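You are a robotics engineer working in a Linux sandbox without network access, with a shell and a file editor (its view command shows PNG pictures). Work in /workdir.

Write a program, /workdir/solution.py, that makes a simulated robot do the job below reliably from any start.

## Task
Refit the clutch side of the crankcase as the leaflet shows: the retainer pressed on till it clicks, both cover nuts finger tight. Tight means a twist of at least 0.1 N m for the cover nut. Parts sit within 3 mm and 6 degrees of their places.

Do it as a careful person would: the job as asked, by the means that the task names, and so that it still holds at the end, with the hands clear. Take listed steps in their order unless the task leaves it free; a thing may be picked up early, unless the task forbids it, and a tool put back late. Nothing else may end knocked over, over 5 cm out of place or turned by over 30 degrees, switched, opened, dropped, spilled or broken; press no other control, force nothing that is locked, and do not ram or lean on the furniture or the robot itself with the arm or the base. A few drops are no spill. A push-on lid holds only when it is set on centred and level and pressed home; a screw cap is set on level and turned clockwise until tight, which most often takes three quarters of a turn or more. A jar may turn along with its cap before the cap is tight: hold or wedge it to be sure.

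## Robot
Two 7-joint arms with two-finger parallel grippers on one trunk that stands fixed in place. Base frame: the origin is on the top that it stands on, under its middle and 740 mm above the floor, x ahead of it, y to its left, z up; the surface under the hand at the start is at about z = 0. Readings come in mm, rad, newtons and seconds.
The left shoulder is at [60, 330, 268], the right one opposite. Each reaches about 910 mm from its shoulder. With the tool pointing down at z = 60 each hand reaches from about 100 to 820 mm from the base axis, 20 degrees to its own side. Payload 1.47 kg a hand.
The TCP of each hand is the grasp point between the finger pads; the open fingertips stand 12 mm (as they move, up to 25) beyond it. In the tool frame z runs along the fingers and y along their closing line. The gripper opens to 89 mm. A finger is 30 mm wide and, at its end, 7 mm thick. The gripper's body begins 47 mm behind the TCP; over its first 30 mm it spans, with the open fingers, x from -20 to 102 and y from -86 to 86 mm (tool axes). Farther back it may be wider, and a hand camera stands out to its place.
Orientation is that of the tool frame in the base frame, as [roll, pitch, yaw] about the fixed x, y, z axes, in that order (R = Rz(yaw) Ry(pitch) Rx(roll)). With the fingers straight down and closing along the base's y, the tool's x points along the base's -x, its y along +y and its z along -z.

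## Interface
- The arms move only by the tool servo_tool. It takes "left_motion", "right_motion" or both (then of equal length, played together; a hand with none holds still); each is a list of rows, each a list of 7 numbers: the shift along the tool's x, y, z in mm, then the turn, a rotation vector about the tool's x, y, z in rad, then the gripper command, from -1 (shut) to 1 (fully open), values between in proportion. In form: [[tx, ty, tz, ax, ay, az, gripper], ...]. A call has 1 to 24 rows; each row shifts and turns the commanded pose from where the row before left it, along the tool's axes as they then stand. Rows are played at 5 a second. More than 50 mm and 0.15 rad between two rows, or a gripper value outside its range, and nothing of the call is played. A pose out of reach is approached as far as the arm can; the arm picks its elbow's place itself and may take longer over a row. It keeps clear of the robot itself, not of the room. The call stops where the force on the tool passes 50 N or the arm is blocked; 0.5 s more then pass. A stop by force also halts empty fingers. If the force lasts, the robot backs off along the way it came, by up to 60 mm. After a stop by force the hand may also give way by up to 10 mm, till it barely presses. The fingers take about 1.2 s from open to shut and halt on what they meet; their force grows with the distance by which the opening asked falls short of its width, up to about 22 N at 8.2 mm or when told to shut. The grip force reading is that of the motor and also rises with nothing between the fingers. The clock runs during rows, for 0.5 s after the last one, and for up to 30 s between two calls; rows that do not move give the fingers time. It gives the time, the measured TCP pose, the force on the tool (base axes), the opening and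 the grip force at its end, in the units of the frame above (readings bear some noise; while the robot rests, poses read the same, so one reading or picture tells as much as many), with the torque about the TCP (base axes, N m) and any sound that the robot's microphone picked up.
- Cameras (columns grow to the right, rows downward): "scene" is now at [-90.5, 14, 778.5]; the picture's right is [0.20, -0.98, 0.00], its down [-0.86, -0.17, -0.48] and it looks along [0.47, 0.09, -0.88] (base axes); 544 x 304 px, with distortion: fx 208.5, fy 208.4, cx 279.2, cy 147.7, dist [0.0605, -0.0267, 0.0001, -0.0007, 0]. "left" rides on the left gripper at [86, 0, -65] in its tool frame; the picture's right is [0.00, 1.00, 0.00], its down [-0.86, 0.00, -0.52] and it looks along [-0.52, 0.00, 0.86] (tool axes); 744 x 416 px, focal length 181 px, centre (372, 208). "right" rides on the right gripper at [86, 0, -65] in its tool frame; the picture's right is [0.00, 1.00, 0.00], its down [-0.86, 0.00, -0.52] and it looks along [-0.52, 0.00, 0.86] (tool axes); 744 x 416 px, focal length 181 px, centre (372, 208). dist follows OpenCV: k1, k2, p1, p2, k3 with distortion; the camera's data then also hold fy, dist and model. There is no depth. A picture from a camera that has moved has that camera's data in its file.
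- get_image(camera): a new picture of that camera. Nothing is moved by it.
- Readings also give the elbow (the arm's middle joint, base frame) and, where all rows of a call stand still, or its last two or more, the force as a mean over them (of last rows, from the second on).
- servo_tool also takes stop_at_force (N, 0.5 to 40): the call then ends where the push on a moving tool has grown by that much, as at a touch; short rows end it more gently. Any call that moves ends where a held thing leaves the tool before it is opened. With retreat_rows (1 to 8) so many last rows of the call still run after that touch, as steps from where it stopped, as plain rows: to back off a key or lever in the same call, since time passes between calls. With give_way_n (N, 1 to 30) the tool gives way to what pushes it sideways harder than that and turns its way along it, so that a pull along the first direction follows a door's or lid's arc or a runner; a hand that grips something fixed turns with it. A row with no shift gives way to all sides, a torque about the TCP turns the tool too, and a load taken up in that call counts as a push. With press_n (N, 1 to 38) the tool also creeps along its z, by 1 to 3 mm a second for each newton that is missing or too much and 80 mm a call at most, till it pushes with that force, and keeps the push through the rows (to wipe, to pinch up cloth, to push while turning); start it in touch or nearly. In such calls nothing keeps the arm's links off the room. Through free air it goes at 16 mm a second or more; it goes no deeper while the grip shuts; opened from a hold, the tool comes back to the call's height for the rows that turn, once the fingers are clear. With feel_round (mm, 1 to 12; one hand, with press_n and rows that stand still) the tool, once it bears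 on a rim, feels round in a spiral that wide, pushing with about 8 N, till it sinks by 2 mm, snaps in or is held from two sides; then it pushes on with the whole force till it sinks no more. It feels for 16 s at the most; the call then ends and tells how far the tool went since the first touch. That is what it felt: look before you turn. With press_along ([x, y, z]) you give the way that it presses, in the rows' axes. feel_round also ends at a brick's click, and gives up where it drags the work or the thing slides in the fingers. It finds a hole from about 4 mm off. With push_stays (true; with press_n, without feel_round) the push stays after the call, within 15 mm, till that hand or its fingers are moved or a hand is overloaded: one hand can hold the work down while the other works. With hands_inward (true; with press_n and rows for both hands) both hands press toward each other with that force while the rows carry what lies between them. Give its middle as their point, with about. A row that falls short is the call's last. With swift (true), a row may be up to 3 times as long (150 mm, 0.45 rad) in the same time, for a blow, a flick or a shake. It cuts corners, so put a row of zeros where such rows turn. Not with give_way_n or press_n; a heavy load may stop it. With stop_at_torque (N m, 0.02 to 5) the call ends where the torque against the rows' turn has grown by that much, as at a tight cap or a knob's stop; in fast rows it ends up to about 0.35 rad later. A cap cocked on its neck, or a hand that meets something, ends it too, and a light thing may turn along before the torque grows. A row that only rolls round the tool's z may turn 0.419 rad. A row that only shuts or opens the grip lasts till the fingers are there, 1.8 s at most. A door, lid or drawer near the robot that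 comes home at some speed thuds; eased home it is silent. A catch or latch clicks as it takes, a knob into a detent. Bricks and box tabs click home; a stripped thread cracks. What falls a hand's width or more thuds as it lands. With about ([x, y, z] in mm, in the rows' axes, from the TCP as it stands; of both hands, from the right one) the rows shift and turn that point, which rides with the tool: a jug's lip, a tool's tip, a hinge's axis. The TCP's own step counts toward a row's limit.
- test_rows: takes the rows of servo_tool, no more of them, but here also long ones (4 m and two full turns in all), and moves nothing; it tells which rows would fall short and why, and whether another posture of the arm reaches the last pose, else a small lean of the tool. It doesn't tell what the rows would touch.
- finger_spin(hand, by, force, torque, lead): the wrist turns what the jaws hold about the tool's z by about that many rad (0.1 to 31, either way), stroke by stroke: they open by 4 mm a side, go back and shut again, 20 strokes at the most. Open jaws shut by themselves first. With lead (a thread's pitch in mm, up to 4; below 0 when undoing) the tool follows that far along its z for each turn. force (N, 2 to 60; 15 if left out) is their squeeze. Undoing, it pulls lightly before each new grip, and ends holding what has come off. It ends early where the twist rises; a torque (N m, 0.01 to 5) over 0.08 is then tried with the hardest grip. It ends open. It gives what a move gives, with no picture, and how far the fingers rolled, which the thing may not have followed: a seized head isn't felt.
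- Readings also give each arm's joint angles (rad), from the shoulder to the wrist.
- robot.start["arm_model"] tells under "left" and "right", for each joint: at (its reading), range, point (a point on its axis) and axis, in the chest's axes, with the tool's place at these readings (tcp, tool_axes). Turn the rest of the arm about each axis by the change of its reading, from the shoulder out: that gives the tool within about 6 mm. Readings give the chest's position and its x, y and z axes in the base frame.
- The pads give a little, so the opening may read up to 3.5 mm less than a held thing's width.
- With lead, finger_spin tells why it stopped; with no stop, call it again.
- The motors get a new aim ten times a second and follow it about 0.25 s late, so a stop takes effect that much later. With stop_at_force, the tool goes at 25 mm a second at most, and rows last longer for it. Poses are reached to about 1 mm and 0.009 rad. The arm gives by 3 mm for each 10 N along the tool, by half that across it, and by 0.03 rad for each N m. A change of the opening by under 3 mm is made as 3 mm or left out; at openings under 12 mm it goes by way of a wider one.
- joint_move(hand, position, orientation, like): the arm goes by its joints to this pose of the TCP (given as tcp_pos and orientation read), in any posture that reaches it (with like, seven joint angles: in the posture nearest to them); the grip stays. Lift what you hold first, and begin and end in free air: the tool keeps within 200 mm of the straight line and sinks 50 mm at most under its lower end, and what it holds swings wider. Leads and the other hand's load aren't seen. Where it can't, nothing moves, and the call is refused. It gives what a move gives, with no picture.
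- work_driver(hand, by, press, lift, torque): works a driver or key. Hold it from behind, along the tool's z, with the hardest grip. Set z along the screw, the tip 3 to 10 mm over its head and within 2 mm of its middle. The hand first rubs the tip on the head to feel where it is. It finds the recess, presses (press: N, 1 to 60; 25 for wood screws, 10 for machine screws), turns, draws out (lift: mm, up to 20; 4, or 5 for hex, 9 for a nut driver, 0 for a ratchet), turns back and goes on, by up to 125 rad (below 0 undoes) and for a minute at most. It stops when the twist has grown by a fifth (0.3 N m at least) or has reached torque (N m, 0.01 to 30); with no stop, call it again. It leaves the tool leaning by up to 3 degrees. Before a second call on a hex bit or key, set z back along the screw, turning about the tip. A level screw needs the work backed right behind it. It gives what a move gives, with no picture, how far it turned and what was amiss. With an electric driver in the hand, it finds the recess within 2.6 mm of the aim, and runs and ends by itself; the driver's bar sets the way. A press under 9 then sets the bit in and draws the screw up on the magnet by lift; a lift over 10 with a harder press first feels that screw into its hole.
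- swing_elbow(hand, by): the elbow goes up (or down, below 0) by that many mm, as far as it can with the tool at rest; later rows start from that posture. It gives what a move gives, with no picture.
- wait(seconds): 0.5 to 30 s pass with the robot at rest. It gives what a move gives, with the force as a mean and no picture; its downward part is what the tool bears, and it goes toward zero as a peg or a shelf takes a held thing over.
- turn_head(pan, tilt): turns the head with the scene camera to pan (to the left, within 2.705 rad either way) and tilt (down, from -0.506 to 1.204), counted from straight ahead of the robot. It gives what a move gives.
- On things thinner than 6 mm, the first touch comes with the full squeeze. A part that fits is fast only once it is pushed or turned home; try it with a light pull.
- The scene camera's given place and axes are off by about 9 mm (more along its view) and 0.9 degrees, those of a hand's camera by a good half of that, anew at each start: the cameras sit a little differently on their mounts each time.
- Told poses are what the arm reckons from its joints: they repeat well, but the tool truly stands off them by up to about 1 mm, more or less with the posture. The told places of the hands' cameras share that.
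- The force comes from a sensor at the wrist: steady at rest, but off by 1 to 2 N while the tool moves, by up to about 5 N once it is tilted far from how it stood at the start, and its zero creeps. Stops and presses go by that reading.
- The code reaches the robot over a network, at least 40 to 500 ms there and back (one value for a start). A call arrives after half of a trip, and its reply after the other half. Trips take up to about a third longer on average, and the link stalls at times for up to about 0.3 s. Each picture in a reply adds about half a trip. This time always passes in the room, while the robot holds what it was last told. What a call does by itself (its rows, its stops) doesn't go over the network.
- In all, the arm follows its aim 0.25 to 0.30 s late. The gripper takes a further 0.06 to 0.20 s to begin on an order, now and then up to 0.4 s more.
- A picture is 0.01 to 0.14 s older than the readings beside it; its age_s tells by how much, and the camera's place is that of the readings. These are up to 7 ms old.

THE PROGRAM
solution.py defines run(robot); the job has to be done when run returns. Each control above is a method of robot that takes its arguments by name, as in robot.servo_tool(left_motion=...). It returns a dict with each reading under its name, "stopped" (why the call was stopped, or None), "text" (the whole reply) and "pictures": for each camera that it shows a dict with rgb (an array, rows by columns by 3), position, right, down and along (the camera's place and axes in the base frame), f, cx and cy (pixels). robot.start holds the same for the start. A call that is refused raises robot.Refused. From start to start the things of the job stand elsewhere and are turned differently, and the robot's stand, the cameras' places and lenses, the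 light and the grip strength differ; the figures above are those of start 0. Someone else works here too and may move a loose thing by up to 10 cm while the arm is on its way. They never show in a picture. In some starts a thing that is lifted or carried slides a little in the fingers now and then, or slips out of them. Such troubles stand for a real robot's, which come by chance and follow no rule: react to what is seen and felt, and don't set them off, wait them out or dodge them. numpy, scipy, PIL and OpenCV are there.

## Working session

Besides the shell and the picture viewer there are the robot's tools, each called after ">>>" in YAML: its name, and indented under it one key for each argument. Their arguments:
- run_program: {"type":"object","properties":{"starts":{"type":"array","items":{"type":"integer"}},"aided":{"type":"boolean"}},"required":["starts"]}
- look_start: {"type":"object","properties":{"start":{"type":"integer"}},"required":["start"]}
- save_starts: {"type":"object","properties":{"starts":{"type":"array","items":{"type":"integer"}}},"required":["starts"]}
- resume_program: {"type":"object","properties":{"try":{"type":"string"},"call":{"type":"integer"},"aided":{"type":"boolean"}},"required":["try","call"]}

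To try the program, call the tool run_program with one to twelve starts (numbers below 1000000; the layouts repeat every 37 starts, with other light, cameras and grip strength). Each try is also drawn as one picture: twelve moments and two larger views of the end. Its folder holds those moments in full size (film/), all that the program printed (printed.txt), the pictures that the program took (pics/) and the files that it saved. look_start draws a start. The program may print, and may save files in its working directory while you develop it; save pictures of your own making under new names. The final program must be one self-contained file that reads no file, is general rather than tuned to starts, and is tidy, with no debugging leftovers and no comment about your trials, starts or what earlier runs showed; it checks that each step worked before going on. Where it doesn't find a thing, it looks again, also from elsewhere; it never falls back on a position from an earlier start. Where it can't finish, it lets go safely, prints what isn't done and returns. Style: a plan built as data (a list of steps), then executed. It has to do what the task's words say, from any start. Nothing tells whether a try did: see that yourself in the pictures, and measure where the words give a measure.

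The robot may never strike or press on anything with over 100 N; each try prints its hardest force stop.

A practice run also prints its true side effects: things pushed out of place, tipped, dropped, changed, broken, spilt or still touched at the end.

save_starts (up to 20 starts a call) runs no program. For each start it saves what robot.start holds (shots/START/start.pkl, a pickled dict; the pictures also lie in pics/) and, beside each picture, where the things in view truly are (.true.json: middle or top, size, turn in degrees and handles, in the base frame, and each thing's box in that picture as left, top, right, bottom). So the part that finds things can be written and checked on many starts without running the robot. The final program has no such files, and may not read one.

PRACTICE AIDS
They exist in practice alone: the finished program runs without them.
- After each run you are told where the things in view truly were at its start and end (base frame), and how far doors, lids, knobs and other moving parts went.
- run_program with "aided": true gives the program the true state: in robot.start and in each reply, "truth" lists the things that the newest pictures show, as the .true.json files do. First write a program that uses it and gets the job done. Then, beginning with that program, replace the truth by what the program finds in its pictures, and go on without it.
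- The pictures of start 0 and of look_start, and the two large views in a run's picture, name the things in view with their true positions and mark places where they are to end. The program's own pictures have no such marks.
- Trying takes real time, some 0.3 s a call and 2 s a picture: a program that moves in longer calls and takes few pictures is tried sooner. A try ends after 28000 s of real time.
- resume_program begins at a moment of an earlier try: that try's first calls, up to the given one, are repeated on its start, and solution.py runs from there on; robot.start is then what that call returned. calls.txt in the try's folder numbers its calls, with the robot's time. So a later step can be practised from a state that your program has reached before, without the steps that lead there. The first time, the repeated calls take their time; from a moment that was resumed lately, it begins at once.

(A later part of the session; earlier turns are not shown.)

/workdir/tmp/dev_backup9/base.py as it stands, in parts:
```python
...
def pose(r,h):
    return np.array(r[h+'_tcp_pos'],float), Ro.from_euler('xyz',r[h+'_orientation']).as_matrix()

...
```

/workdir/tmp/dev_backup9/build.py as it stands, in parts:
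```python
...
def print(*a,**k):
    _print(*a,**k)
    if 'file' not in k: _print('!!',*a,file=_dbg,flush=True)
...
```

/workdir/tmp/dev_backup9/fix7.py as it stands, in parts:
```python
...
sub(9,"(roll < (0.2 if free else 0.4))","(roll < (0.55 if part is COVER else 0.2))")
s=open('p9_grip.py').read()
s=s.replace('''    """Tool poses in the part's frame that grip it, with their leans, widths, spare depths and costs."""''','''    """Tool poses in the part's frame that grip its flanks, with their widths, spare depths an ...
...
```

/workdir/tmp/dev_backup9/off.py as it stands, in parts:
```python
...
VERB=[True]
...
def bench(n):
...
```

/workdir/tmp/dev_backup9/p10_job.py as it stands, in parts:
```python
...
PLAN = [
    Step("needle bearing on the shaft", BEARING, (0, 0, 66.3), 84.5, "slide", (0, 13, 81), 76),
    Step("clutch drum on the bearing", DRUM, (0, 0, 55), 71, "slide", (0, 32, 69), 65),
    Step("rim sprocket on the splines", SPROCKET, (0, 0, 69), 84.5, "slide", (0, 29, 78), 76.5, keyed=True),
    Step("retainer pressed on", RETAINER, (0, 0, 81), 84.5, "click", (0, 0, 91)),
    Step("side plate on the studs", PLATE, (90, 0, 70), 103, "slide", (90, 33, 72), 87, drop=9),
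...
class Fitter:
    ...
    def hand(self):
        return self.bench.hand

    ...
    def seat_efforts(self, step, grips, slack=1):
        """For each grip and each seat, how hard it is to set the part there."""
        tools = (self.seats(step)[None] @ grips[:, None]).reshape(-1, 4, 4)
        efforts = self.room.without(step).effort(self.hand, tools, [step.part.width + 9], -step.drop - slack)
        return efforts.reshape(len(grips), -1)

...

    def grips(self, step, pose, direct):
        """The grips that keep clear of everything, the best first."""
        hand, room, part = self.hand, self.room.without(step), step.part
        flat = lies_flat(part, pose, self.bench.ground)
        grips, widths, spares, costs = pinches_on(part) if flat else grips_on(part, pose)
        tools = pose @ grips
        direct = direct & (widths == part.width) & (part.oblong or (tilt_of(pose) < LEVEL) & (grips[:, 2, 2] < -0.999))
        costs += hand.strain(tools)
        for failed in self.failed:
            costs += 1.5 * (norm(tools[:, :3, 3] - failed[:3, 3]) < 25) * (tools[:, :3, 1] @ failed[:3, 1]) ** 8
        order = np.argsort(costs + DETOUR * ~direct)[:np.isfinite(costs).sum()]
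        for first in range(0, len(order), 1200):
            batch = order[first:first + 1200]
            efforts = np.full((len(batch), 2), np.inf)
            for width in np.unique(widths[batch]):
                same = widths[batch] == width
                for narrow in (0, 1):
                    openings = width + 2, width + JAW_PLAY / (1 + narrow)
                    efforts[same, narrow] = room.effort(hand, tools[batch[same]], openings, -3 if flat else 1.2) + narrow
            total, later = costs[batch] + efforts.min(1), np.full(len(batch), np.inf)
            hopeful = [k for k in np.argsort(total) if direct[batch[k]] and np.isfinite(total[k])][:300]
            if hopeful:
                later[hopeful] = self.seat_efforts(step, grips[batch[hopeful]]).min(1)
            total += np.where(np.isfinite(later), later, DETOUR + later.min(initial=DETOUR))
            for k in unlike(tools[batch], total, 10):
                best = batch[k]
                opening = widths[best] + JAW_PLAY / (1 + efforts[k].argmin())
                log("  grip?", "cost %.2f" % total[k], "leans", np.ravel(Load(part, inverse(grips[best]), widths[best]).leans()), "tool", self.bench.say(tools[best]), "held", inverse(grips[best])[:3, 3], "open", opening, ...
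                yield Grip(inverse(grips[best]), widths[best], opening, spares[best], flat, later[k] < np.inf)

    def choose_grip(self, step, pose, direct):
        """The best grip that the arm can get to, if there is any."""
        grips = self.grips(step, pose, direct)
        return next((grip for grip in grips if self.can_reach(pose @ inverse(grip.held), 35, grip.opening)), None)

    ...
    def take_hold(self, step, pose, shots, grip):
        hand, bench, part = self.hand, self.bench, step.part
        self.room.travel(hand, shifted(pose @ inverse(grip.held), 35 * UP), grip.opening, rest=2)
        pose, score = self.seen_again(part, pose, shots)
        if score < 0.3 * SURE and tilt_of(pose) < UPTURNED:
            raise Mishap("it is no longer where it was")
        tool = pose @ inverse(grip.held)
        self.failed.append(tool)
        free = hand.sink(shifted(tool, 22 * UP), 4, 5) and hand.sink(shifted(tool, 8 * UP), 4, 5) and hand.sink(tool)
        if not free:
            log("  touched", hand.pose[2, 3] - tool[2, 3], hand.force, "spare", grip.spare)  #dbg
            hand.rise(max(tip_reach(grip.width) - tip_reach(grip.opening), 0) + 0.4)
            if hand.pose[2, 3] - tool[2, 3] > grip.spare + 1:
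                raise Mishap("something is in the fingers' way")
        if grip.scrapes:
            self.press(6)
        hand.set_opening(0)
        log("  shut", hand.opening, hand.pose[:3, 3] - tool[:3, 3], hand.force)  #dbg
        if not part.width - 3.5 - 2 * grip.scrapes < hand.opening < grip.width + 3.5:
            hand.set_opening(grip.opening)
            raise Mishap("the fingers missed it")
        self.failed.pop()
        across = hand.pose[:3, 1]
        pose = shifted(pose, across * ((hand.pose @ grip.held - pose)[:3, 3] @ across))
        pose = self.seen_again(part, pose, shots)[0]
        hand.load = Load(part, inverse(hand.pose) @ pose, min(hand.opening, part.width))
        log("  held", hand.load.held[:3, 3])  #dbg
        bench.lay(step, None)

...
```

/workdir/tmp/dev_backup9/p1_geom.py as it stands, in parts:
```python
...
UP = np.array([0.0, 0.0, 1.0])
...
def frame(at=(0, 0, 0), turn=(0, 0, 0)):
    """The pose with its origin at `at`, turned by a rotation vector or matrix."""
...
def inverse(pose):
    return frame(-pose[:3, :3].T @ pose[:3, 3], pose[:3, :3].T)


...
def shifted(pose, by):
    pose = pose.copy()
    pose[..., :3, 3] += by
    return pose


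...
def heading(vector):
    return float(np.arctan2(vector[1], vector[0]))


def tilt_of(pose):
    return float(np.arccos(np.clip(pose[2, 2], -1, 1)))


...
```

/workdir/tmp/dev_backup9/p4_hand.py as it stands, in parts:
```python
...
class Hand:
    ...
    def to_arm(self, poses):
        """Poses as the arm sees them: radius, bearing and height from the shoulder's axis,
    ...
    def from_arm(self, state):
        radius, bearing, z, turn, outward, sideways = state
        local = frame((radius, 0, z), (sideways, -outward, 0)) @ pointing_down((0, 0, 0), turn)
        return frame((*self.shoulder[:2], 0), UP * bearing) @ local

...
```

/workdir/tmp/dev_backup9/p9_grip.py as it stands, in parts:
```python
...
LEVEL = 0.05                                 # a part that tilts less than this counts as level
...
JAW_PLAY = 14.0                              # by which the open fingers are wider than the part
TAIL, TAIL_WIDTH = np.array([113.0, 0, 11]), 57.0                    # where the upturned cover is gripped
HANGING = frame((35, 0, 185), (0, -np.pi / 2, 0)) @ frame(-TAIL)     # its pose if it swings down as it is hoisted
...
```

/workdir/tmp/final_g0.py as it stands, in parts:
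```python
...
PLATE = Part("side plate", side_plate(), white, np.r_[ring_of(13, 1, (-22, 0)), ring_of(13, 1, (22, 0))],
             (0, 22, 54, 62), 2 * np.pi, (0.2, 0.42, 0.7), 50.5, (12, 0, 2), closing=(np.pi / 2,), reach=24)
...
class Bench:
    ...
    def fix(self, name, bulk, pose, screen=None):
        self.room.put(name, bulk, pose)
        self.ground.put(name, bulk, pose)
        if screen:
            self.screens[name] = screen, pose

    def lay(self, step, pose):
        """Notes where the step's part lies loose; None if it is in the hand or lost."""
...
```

```bash
cd /workdir/dev; export OMP_NUM_THREADS=1; grep -n "def side_plate" -A6 p2_shapes.py; grep -n "def holds" -A5 p4_hand.py; grep -n "def shifted" -A6 p1_geom.py; python - <<'E'
s=open('p10_job.py').read()
def sub(a,b):
    global s
    assert s.count(a)==1,a
    s=s.replace(a,b)
sub('''    def grips(self, step, pose, direct):
        """The grips that keep clear of everything, the best first."""''','''    def grips(self, step, pose, direct, along=0.0):
        """The grips that keep clear of everything, the best first; `along` shifts them toward one end of the part."""''')
sub('''        tools = pose @ grips
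        direct = direct & (widths == part.width) & (part.oblong or (tilt_of(pose) < LEVEL) & (grips[:, 2, 2] < -0.999))
''','''        direct = direct & (widths == part.width) & (part.oblong or (tilt_of(pose) < LEVEL) & (grips[:, 2, 2] < -0.999))
        grips, widths = shifted(grips, np.array([along, 0, 0])), widths - PLATE_TAPER * along
        tools = pose @ grips
''')
sub('''        """The best grip that the arm can get to, if there is any."""
        grips = self.grips(step, pose, direct)
''','''        """The best grip that the arm can get to, if there is any; on the plate, if need be, toward its far end."""
        shifts = [0.0]
        if step.part is PLATE and tilt_of(pose) < LEVEL:
            shifts.append(np.copysign(PLATE_END, (pose[:3, 3] - self.hand.shoulder) @ pose[:3, 0]))
        grips = (grip for along in shifts for grip in self.grips(step, pose, direct, along))
''')
sub('''if not part.width - 3.5 - 2 * grip.scrapes < hand.opening''','''if not min(part.width, grip.width) - 3.5 - 2 * grip.scrapes < hand.opening''')
open('p10_job.py','w').write(s)
s=open('p9_grip.py').read()
sub('''TAIL, TAIL_WIDTH =''','''PLATE_END, PLATE_TAPER = 26.0, 0.14          # how far off its middle the plate may be gripped; how fast it narrows
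TAIL, TAIL_WIDTH =''')
open('p9_grip.py','w').write(s)
E
cat > t_two.py <<'E'
from off import *
VERB[0]=False
b,f,m=bench(17);h=b.hand
for s_ in PLAN[:4]:
    b.lay(s_,None);b.fix(s_,s_.part.shape,b.case@frame(s_.seat),s_.part.shape)
st=PLAN[4];pose=b.loose[st];pose=frame(pose[:3,3],UP*heading(pose[:,0]));print(pose[:3,3],np.degrees(heading(pose[:,0])))
h.pose=h.from_arm([300,-.28,300,0,0,0]);h.joints=np.zeros(7);h.opening=h.asked=89
al=np.copysign(PLATE_END,(pose[:3,3]-h.shoulder)@pose[:3,0])
for along in (0.,al):
  for k,g in enumerate(f.grips(st,pose,True,along)):
    tool=pose@inverse(g.held)
    print(along,h.to_arm(tool).round(2),'direct',g.direct,'w',g.width,'open',g.opening,'spare',g.spare,'tcp in part',inverse(g.held)[:3,3].round(1),'seat eff',f.seat_efforts(st,inverse(g.held)[None],4).round(2))
print(f.choose_grip(st,pose,True).width)
E
timeout 100 python t_two.py
```

```text
94:def side_plate():
95-    shape = Shape(2.5).block(SIDE_PLATE, 0, 2).outline(SIDE_PLATE, 2, gap=5)
96-    return shape.circle(4.2, 2, (-20, 0), count=14).circle(4.2, 2, (20, 0), count=14)
97-
98-
99-def sprocket_cover():
100-    """Origin under the middle of the boss."""
186:    def holds(self):
187-        return self.opening > self.load.width - 5 and "left the tool" not in self.reply["text"]
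188-
189-    def move(self, end, step=30.0, rest=1, **options):
190-        return self.play(straight(self.pose, end, step), rest, **options)
191-
38:def shifted(pose, by):
39-    pose = pose.copy()
40-    pose[..., :3, 3] += by
41-    return pose
42-
43-
44-def rotvec(matrix):
[171.36 270.93  21.96] -136.9147395693864
0.0 [128.53  -0.44  37.92  -1.95  -0.28  -0.7 ] direct True w 50.5 open 64.5 spare 7 tcp in part [-7.1  0.  16. ] seat eff [[2.04]]
0.0 [128.1   -0.45  40.46   1.2   -0.22  -0.56] direct True w 50.5 open 64.5 spare 7 tcp in part [-5.9  0.  18.5] seat eff [[2.3]]
0.0 [129.48  -0.42  39.98  -1.97  -0.41  -0.97] direct True w 50.5 open 64.5 spare 6 tcp in part [-9.6  0.  18. ] seat eff [[1.66]]
0.0 [128.61  -0.44  38.07  -1.95  -0.17  -0.42] direct True w 50.5 open 64.5 spare 7 tcp in part [-7.3  0.  16.1] seat eff [[3.44]]
-26.0 [142.18  -0.24  38.46   1.    -0.33  -0.5 ] direct True w 54.14 open 68.14 spare 7 tcp in part [-36.6   0.   16.5] seat eff [[3.11]]
-26.0 [140.41  -0.26  38.07  -2.13  -0.24  -0.38] direct True w 54.14 open 68.14 spare 7 tcp in part [-33.3   0.   16.1] seat eff [[3.46]]
-26.0 [141.03  -0.26  39.38  -2.13  -0.4   -0.63] direct True w 54.14 open 68.14 spare 7 tcp in part [-34.5   0.   17.4] seat eff [[3.22]]
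-26.0 [139.34  -0.28  39.95   1.03  -0.16  -0.26] direct True w 54.14 open 68.14 spare 7 tcp in part [-31.3   0.   18. ] seat eff [[2.56]]
-26.0 [142.99  -0.23  35.65  -2.15  -0.58  -0.88] direct True w 54.14 open 68.14 spare 7 tcp in part [-38.1   0.   13.7] seat eff [[3.54]]
-26.0 [136.65  -0.31  40.81   1.06   0.29   0.52] direct False w 54.14 open 61.14 spare 7 tcp in part [-25.9  -0.   18.9] seat eff [[inf]]
-26.0 [136.65  -0.31  40.81  -2.08   0.29   0.52] direct False w 54.14 open 61.14 spare 7 tcp in part [-25.9   0.   18.9] seat eff [[inf]]
50.5
```

```bash
cd /workdir/dev; grep -n "^SIDE_PLATE" -A2 p2_shapes.py; python build.py final; awk 'length>125' ../solution.py | wc -l; cp ../solution.py ../tmp/final_g.py; diff ../tmp/final_f.py ../solution.py; cd ..; python -c "import solution"
```

```text
15:SIDE_PLATE = mirrored([(44.9, 20), (-43, 28)])
16-PAGE, PAGE_LEAN = rectangle(-210, 210, 0, 297), np.radians(60)
17-
2178 lines
0
224c224,225
<     """Origin under the middle of the page's lower edge, y toward the back."""
---
>     """Origin under the middle of the page's lower edge, y toward the back.
>     It fits closely at the foot, where a part may come to lie, and loosely higher up."""
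226,227c227,229
<     for front in np.arange(0, 150, 6.0):
<         shape.block(rectangle(-211, 211, front - 2, 195), 0, min(8 + (front + 6) * np.tan(PAGE_LEAN), 266))
---
>     for front in np.arange(0, 156, 3.0):
>         slack = np.clip(front / 4 - 3, 0, 6)
>         shape.block(rectangle(-211, 211, front - slack, 195), 0, min(4 + (front + 2) * np.tan(PAGE_LEAN), 266))
1492a1495
> PLATE_END, PLATE_TAPER = 26.0, 0.14          # how far off its middle the plate may be gripped; how fast it narrows
1727,1728c1730,1731
<     def grips(self, step, pose, direct):
<         """The grips that keep clear of everything, the best first."""
---
>     def grips(self, step, pose, direct, along=0.0):
>         """The grips that keep clear of everything, the best first; `along` shifts them toward one end of the part."""
1732d1734
<         tools = pose @ grips
1733a1736,1737
>         grips, widths = shifted(grips, np.array([along, 0, 0])), widths - PLATE_TAPER * along
>         tools = pose @ grips
1757,1758c1761,1765
<         """The best grip that the arm can get to, if there is any."""
<         grips = self.grips(step, pose, direct)
---
>         """The best grip that the arm can get to, if there is any; on the plate, if need be, toward its far end."""
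>         shifts = [0.0]
>         if step.part is PLATE and tilt_of(pose) < LEVEL:
>             shifts.append(np.copysign(PLATE_END, (pose[:3, 3] - self.hand.shoulder) @ pose[:3, 0]))
>         grips = (grip for along in shifts for grip in self.grips(step, pose, direct, along))
1877c1884
<         if not part.width - 3.5 - 2 * grip.scrapes < hand.opening < grip.width + 3.5:
---
>         if not min(part.width, grip.width) - 3.5 - 2 * grip.scrapes < hand.opening < grip.width + 3.5:
```

```bash
cd /workdir/dev; sed -i 's/PLATE_END, PLATE_TAPER = 26.0, 0.14 /PLATE_END, PLATE_TAPER = 26.0, 0.18 /' p9_grip.py; python build.py final; cp ../solution.py ../tmp/final_g.py; grep -n PLATE_TAPER ../solution.py; rm -rf ../__pycache__
```

```text
2178 lines
1495:PLATE_END, PLATE_TAPER = 26.0, 0.18          # how far off its middle the plate may be gripped; how fast it narrows
1736:        grips, widths = shifted(grips, np.array([along, 0, 0])), widths - PLATE_TAPER * along
```

>>> run_program:
  starts: [1127,1093]

```text
start 1127: the program ran to its end; ended at 1026 s after 301 calls; force stops 0; side effects: none; picture: runs/080_start1127/film.png
truly, at the start (base frame, mm): needle bearing middle [670.0, 319.0, 7.0], turned -171.0 degrees; clutch drum middle [554.0, 451.0, 22.0], turned -17.0 degrees; rim sprocket middle [739.0, 509.0, 11.0], turned -42.0 degrees; steel side plate middle [170.0, 272.0, 23.0], turned -137.0 degrees; sprocket cover middle [228.0, 45.0, 18.0], turned 6.0 degrees; push-on retainer middle [670.0, 419.0, 5.0], turned -145.0 degrees; cover nut middle [335.0, 409.0, 6.0], turned 91.0 degrees; cover nut middle [532.0, 251.0, 6.0], turned 69.0 degrees; clutch leaflet middle [742.0, 174.0, 133.0], turned -128.0 degrees
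truly, at the end (base frame, mm): sprocket cover middle [440.0, 364.0, 89.0], turned -135.0 degrees; cover nut middle [416.0, 341.0, 101.0], turned 13.0 degrees; cover nut middle [387.0, 313.0, 101.0], turned 72.0 degrees; narrow parts board middle [138.0, 241.0, 11.0], turned -137.0 degrees; square parts board middle [624.0, 528.0, 8.0], turned -135.0 degrees; clutch leaflet middle [742.0, 174.0, 133.0], turned -128.0 degrees
All is fitted and checked.

start 1093: the program ran to its end; ended at 995 s after 324 calls; force stops 0; side effects: none; picture: runs/080_start1093/film.png
truly, at the start (base frame, mm): needle bearing middle [280.0, 542.0, 17.0], turned -45.0 degrees; clutch drum middle [368.0, 460.0, 18.0], turned -34.0 degrees; rim sprocket middle [166.0, 495.0, 13.0], turned 56.0 degrees; steel side plate middle [105.0, 158.0, 23.0], turned -87.0 degrees; sprocket cover middle [403.0, -101.0, 18.0], turned 165.0 degrees; push-on retainer middle [403.0, 621.0, 5.0], turned 144.0 degrees; cover nut middle [406.0, 294.0, 6.0], turned -39.0 degrees; cover nut middle [420.0, 173.0, 6.0], turned -121.0 degrees; square parts board middle [255.0, 504.0, 8.0], turned -89.0 degrees; clutch leaflet middle [560.0, 345.0, 133.0], turned -93.0 degrees
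truly, at the end (base frame, mm): steel side plate middle [253.0, 214.0, 71.0], turned -90.0 degrees; sprocket cover middle [255.0, 270.0, 89.0], turned -90.0 degrees; cover nut middle [253.0, 195.0, 101.0], turned -139.0 degrees; cover nut middle [253.0, 235.0, 101.0], turned -15.0 degrees; narrow parts board middle [107.0, 114.0, 11.0], turned -87.0 degrees; clutch leaflet middle [560.0, 345.0, 133.0], turned -93.0 degrees; square parts board middle [255.0, 504.0, 8.0], turned -89.0 degrees
All is fitted and checked.
```

```bash
cd /workdir/runs; for r in 077_* 078_* 080_*; do echo $r $(stat -c %y $r/solution.py | cut -c12-19) $(stat -c %y $r/pics/000_left.png | cut -c12-19) $(stat -c %y $r/printed.txt | cut -c12-19) $(stat -c %y $r/film.png | cut -c12-19); done; uptime; ps aux --sort=-%cpu | head -5 | cut -c1-160; cmp ../solution.py ../tmp/final_g.py && echo same
```

```text
077_start1078 03:11:12 00:00:00 03:36:10 00:00:00
077_start1079 03:11:12 00:00:00 03:37:39 00:00:00
077_start1080 03:11:12 00:00:00 03:37:16 00:00:00
077_start1081 03:11:29 00:00:00 03:36:12 00:00:00
077_start1082 03:11:29 00:00:00 03:36:45 00:00:00
077_start1083 03:11:12 00:00:00 03:37:52 00:00:00
077_start1084 03:11:29 00:00:00 03:36:09 00:00:00
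077_start1136 03:11:28 00:00:00 03:41:40 00:00:00
078_start1085 03:44:22 00:00:00 04:02:45 00:00:00
078_start1086 03:43:59 00:00:00 04:05:34 00:00:00
078_start1087 03:44:22 00:00:00 04:04:53 00:00:00
078_start1088 03:44:25 00:00:00 04:11:47 00:00:00
078_start1089 03:44:00 00:00:00 04:04:16 00:00:00
078_start1090 03:44:24 00:00:00 04:24:24 00:00:00
078_start1091 03:44:02 00:00:00 04:05:26 00:00:00
078_start1092 03:44:02 00:00:00 04:07:08 00:00:00
080_start1093 04:35:18 00:00:00 04:52:30 00:00:00
080_start1127 04:35:18 00:00:00 04:52:39 00:00:00
 04:53:34 up 22:49,  0 users,  load average: 0.56, 0.30, 0.49
USER       PID %CPU %MEM    VSZ   RSS TTY      STAT START   TIME COMMAND
agent    17950  2.5  0.0   5692  2956 ?        S    04:53   0:00 bash /dev/fd/3
root     14693  0.9  0.0      0     0 ?        I    00:36   2:25 [kdamond.0]
root         1  0.5  0.3  67604 14912 ?        S<Ll Dec24   8:03 /process_api --firecracker-init --addr 0.0.0.0:2024 --max-ws-buffer-size 32768 --block-local-co
same
```

View /workdir/runs/080_start1127/film.png

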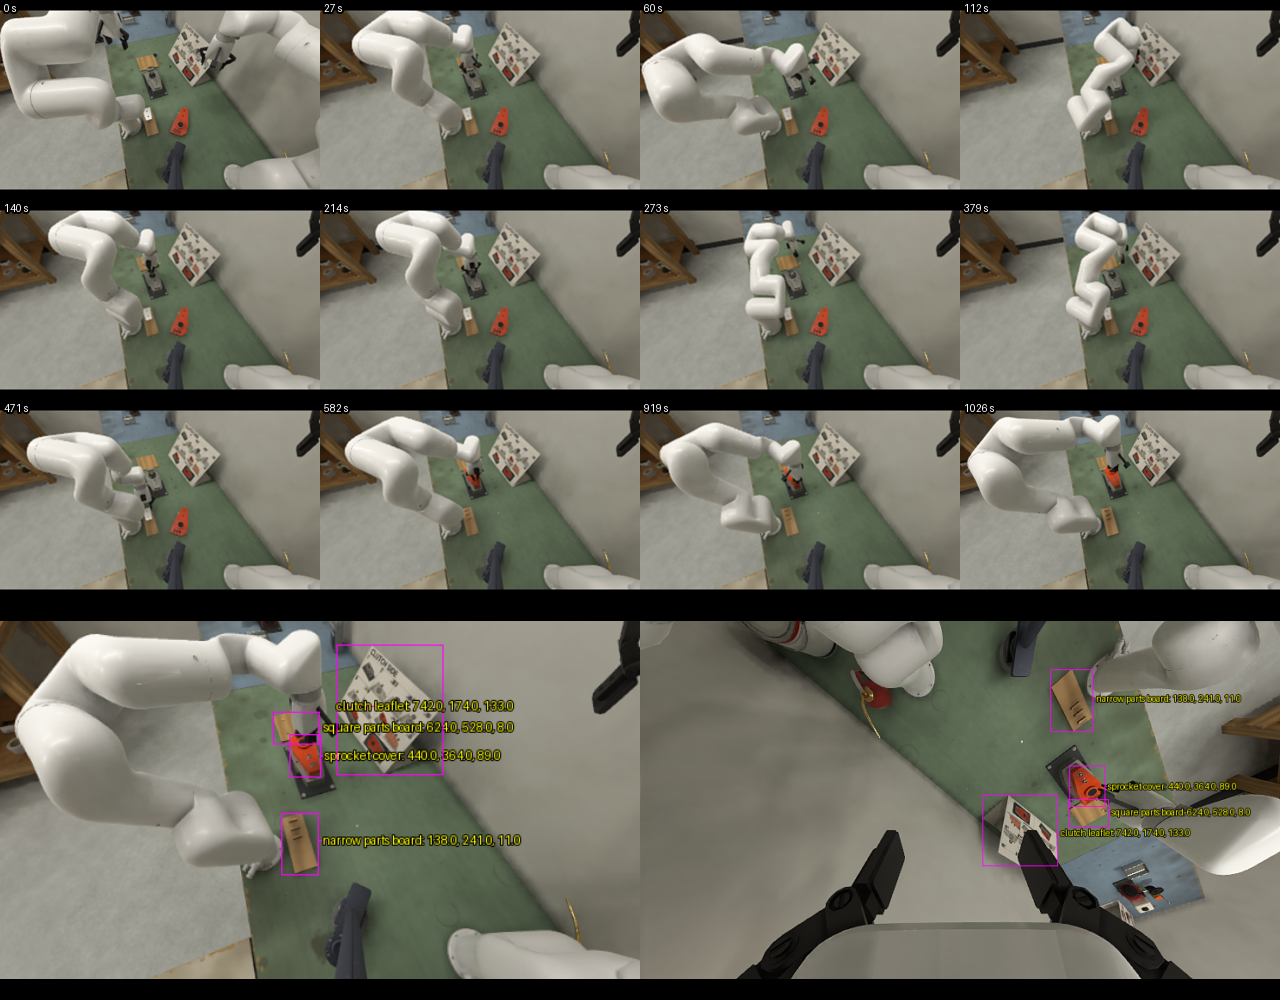

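>>> run_program:
  starts: [1094,1095,1096,1097,1098,1100]

```text
start 1094: the program ran to its end; ended at 914 s after 444 calls; force stops 0; side effects: none; picture: runs/081_start1094/film.png
truly, at the start (base frame, mm): needle bearing middle [650.0, 688.0, 17.0], turned -132.0 degrees; clutch drum middle [684.0, 440.0, 13.0], turned -92.0 degrees; rim sprocket middle [592.0, 396.0, 9.0], turned -68.0 degrees; steel side plate middle [272.0, 412.0, 23.0], turned -104.0 degrees; sprocket cover middle [417.0, 74.0, 18.0], turned -23.0 degrees; push-on retainer middle [415.0, 488.0, 5.0], turned 166.0 degrees; cover nut middle [443.0, 326.0, 14.0], turned -28.0 degrees; cover nut middle [305.0, 166.0, 6.0], turned -42.0 degrees; narrow parts board middle [262.0, 369.0, 11.0], turned -104.0 degrees; square parts board middle [707.0, 624.0, 8.0], turned -152.0 degrees; clutch leaflet middle [732.0, 236.0, 133.0], turned -134.0 degrees
truly, at the end (base frame, mm): clutch drum middle [536.0, 462.0, 68.0], turned -15.0 degrees; rim sprocket middle [537.0, 461.0, 73.0], turned 46.0 degrees; steel side plate middle [356.0, 464.0, 1.0], turned -97.0 degrees; sprocket cover middle [417.0, 74.0, 18.0], turned -23.0 degrees; push-on retainer middle [536.0, 461.0, 86.0], turned 156.0 degrees; cover nut middle [443.0, 326.0, 14.0], turned -28.0 degrees; cover nut middle [305.0, 166.0, 6.0], turned -42.0 degrees
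clutch drum on the bearing: it has shifted in the fingers
clutch drum on the bearing: it slipped out of the fingers
side plate on the studs: it slipped out of the fingers
side plate on the studs: the fingers missed it
side plate on the studs: the fingers missed it
side plate on the studs: something is in the fingers' way
side plate on the studs: something is in the fingers' way
side plate on the studs: something is in the fingers' way
side plate on the studs: something is in the fingers' way
side plate on the studs: something is in the fingers' way
Not done: side plate on the studs; cover on the studs; first cover nut tight; second cover nut tight

start 1095: the program ran to its end; ended at 933 s after 332 calls; force stops 0; side effects: none; picture: runs/081_start1095/film.png
truly, at the start (base frame, mm): needle bearing middle [565.0, 301.0, 7.0], turned -4.0 degrees; clutch drum middle [507.0, 563.0, 17.0], turned 148.0 degrees; rim sprocket middle [695.0, 489.0, 14.0], turned 9.0 degrees; steel side plate middle [316.0, 435.0, 23.0], turned -107.0 degrees; sprocket cover middle [402.0, 136.0, 18.0], turned -64.0 degrees; push-on retainer middle [616.0, 396.0, 5.0], turned 18.0 degrees; cover nut middle [227.0, 327.0, 8.0], turned -110.0 degrees; cover nut middle [254.0, 201.0, 6.0], turned 96.0 degrees; narrow parts board middle [303.0, 393.0, 11.0], turned -107.0 degrees
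truly, at the end (base frame, mm): sprocket cover middle [512.0, 435.0, 89.0], turned -135.0 degrees; cover nut middle [486.0, 412.0, 101.0], turned 30.0 degrees; cover nut middle [458.0, 383.0, 101.0], turned 133.0 degrees; narrow parts board middle [303.0, 393.0, 11.0], turned -107.0 degrees; clutch leaflet middle [793.0, 245.0, 133.0], turned -130.0 degrees; square parts board middle [765.0, 543.0, 8.0], turned -145.0 degrees
All is fitted and checked.

start 1096: the program ran to its end; ended at 837 s after 291 calls; force stops 0; side effects: none; picture: runs/081_start1096/film.png
truly, at the start (base frame, mm): needle bearing middle [571.0, 299.0, 7.0], turned -72.0 degrees; clutch drum middle [821.0, 523.0, 13.0], turned 22.0 degrees; rim sprocket middle [691.0, 400.0, 4.0], turned -1.0 degrees; steel side plate middle [323.0, 291.0, 23.0], turned -135.0 degrees; sprocket cover middle [375.0, 164.0, 18.0], turned -130.0 degrees; push-on retainer middle [762.0, 467.0, 5.0], turned 39.0 degrees; cover nut middle [555.0, 238.0, 6.0], turned -83.0 degrees; cover nut middle [224.0, 135.0, 6.0], turned -62.0 degrees; clutch leaflet middle [696.0, 174.0, 133.0], turned -132.0 degrees; narrow parts board middle [292.0, 260.0, 11.0], turned -135.0 degrees
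truly, at the end (base frame, mm): sprocket cover middle [512.0, 435.0, 89.0], turned -135.0 degrees; cover nut middle [486.0, 412.0, 101.0], turned -150.0 degrees; cover nut middle [458.0, 383.0, 101.0], turned -48.0 degrees; narrow parts board middle [292.0, 260.0, 11.0], turned -135.0 degrees; clutch leaflet middle [696.0, 174.0, 133.0], turned -132.0 degrees; square parts board middle [695.0, 599.0, 8.0], turned -135.0 degrees
All is fitted and checked.

start 1097: the program ran to its end; ended at 916 s after 318 calls; force stops 0; side effects: none; picture: runs/081_start1097/film.png
truly, at the start (base frame, mm): needle bearing middle [418.0, 531.0, 7.0], turned 152.0 degrees; clutch drum middle [677.0, 428.0, 13.0], turned 120.0 degrees; rim sprocket middle [493.0, 725.0, 4.0], turned 63.0 degrees; steel side plate middle [283.0, 330.0, 23.0], turned -125.0 degrees; sprocket cover middle [363.0, 26.0, 18.0], turned -135.0 degrees; push-on retainer middle [622.0, 618.0, 11.0], turned 98.0 degrees; cover nut middle [535.0, 265.0, 6.0], turned 95.0 degrees; cover nut middle [558.0, 302.0, 6.0], turned 124.0 degrees; narrow parts board middle [258.0, 294.0, 11.0], turned -125.0 degrees
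truly, at the end (base frame, mm): sprocket cover middle [512.0, 435.0, 89.0], turned -135.0 degrees; cover nut middle [458.0, 383.0, 101.0], turned 73.0 degrees; cover nut middle [486.0, 412.0, 101.0], turned 149.0 degrees; narrow parts board middle [258.0, 294.0, 11.0], turned -125.0 degrees; clutch leaflet middle [727.0, 189.0, 133.0], turned -130.0 degrees; square parts board middle [743.0, 585.0, 8.0], turned -152.0 degrees
rim sprocket on the splines: it slipped out of the fingers
All is fitted and checked.

start 1098: the program ran to its end; ended at 978 s after 343 calls; force stops 0; side effects: none; picture: runs/081_start1098/film.png
truly, at the start (base frame, mm): needle bearing middle [347.0, 383.0, 7.0], turned 8.0 degrees; clutch drum middle [577.0, 293.0, 13.0], turned -163.0 degrees; rim sprocket middle [358.0, 546.0, 4.0], turned 125.0 degrees; steel side plate middle [278.0, 203.0, 23.0], turned -140.0 degrees; sprocket cover middle [344.0, -40.0, 18.0], turned 176.0 degrees; push-on retainer middle [543.0, 635.0, 5.0], turned 145.0 degrees; cover nut middle [206.0, 283.0, 6.0], turned -123.0 degrees; cover nut middle [223.0, 412.0, 6.0], turned -18.0 degrees; narrow parts board middle [244.0, 174.0, 11.0], turned -140.0 degrees; clutch leaflet middle [722.0, 198.0, 133.0], turned -134.0 degrees
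truly, at the end (base frame, mm): sprocket cover middle [441.0, 364.0, 89.0], turned -135.0 degrees; cover nut middle [387.0, 313.0, 101.0], turned -46.0 degrees; cover nut middle [416.0, 341.0, 101.0], turned -44.0 degrees; narrow parts board middle [244.0, 174.0, 11.0], turned -140.0 degrees; clutch leaflet middle [722.0, 198.0, 133.0], turned -134.0 degrees; square parts board middle [624.0, 528.0, 8.0], turned -135.0 degrees
All is fitted and checked.

start 1100: the program ran to its end; ended at 1130 s after 415 calls; force stops 0; side effects: none; picture: runs/081_start1100/film.png
truly, at the start (base frame, mm): needle bearing middle [574.0, 312.0, 7.0], turned -100.0 degrees; clutch drum middle [629.0, 440.0, 13.0], turned -13.0 degrees; rim sprocket middle [467.0, 627.0, 13.0], turned -26.0 degrees; steel side plate middle [220.0, 318.0, 23.0], turned -109.0 degrees; sprocket cover middle [322.0, 2.0, 18.0], turned -41.0 degrees; push-on retainer middle [367.0, 469.0, 5.0], turned 12.0 degrees; cover nut middle [339.0, 352.0, 14.0], turned 130.0 degrees; cover nut middle [476.0, 245.0, 6.0], turned 160.0 degrees; clutch leaflet middle [657.0, 115.0, 133.0], turned -129.0 degrees; narrow parts board middle [206.0, 276.0, 11.0], turned -109.0 degrees; square parts board middle [555.0, 595.0, 8.0], turned -129.0 degrees
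truly, at the end (base frame, mm): steel side plate middle [401.0, 326.0, 71.0], turned -134.0 degrees; sprocket cover middle [441.0, 364.0, 89.0], turned -135.0 degrees; cover nut middle [387.0, 313.0, 101.0], turned 72.0 degrees; cover nut middle [416.0, 341.0, 101.0], turned 133.0 degrees; narrow parts board middle [206.0, 276.0, 11.0], turned -109.0 degrees; clutch leaflet middle [657.0, 115.0, 133.0], turned -129.0 degrees; square parts board middle [555.0, 595.0, 8.0], turned -129.0 degrees
second cover nut tight: it is no longer where it was
second cover nut tight: it is no longer where it was
All is fitted and checked.
```

```bash
cd /workdir; cmp solution.py tmp/final_g.py && echo same; grep -nE "dbg|open\(|pickle|truth" solution.py | head
```

```text
same
```

View /workdir/runs/081_start1094/film.png

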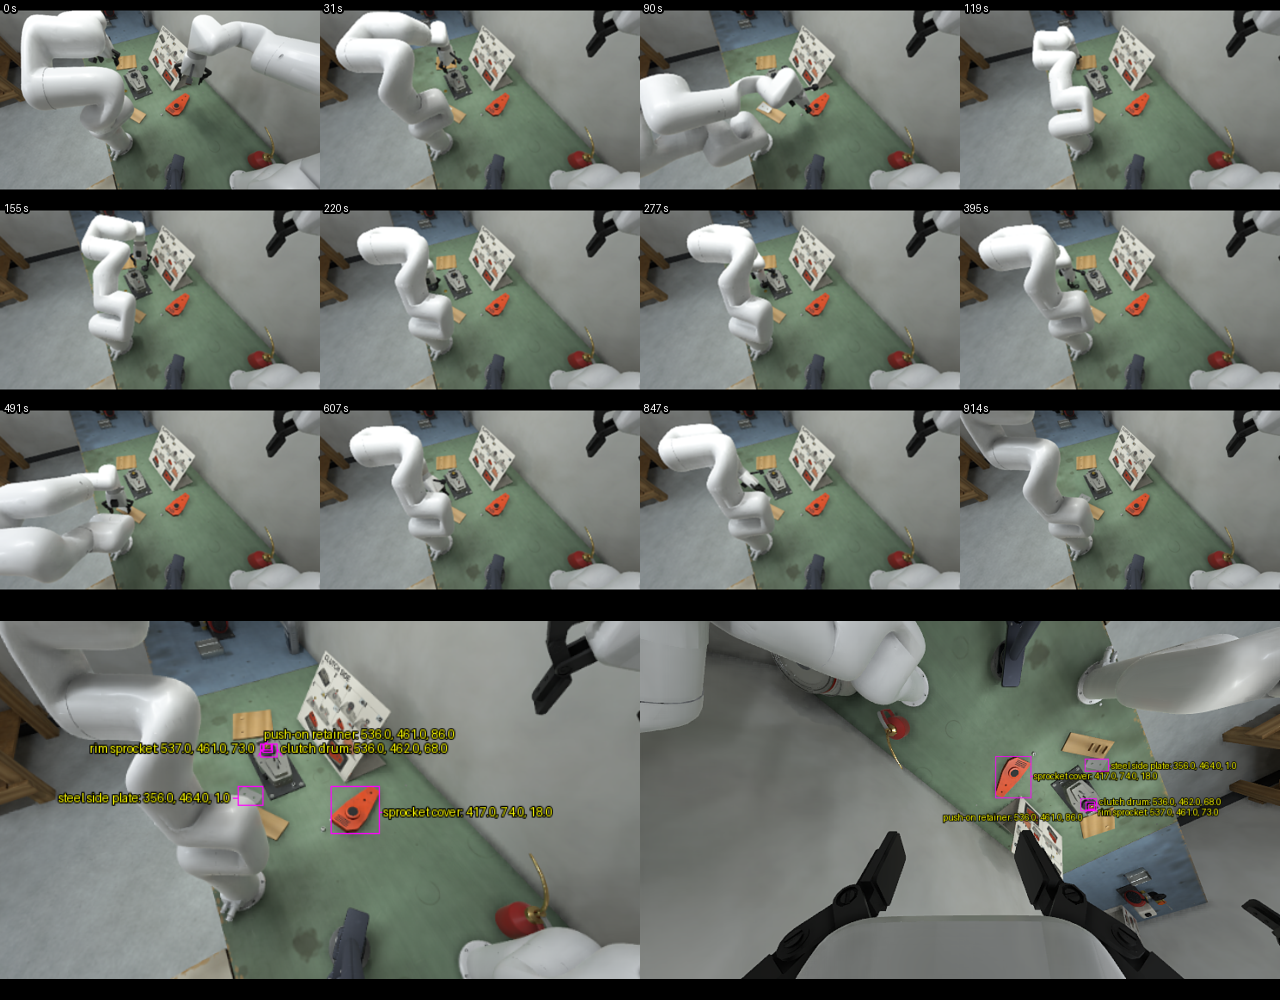

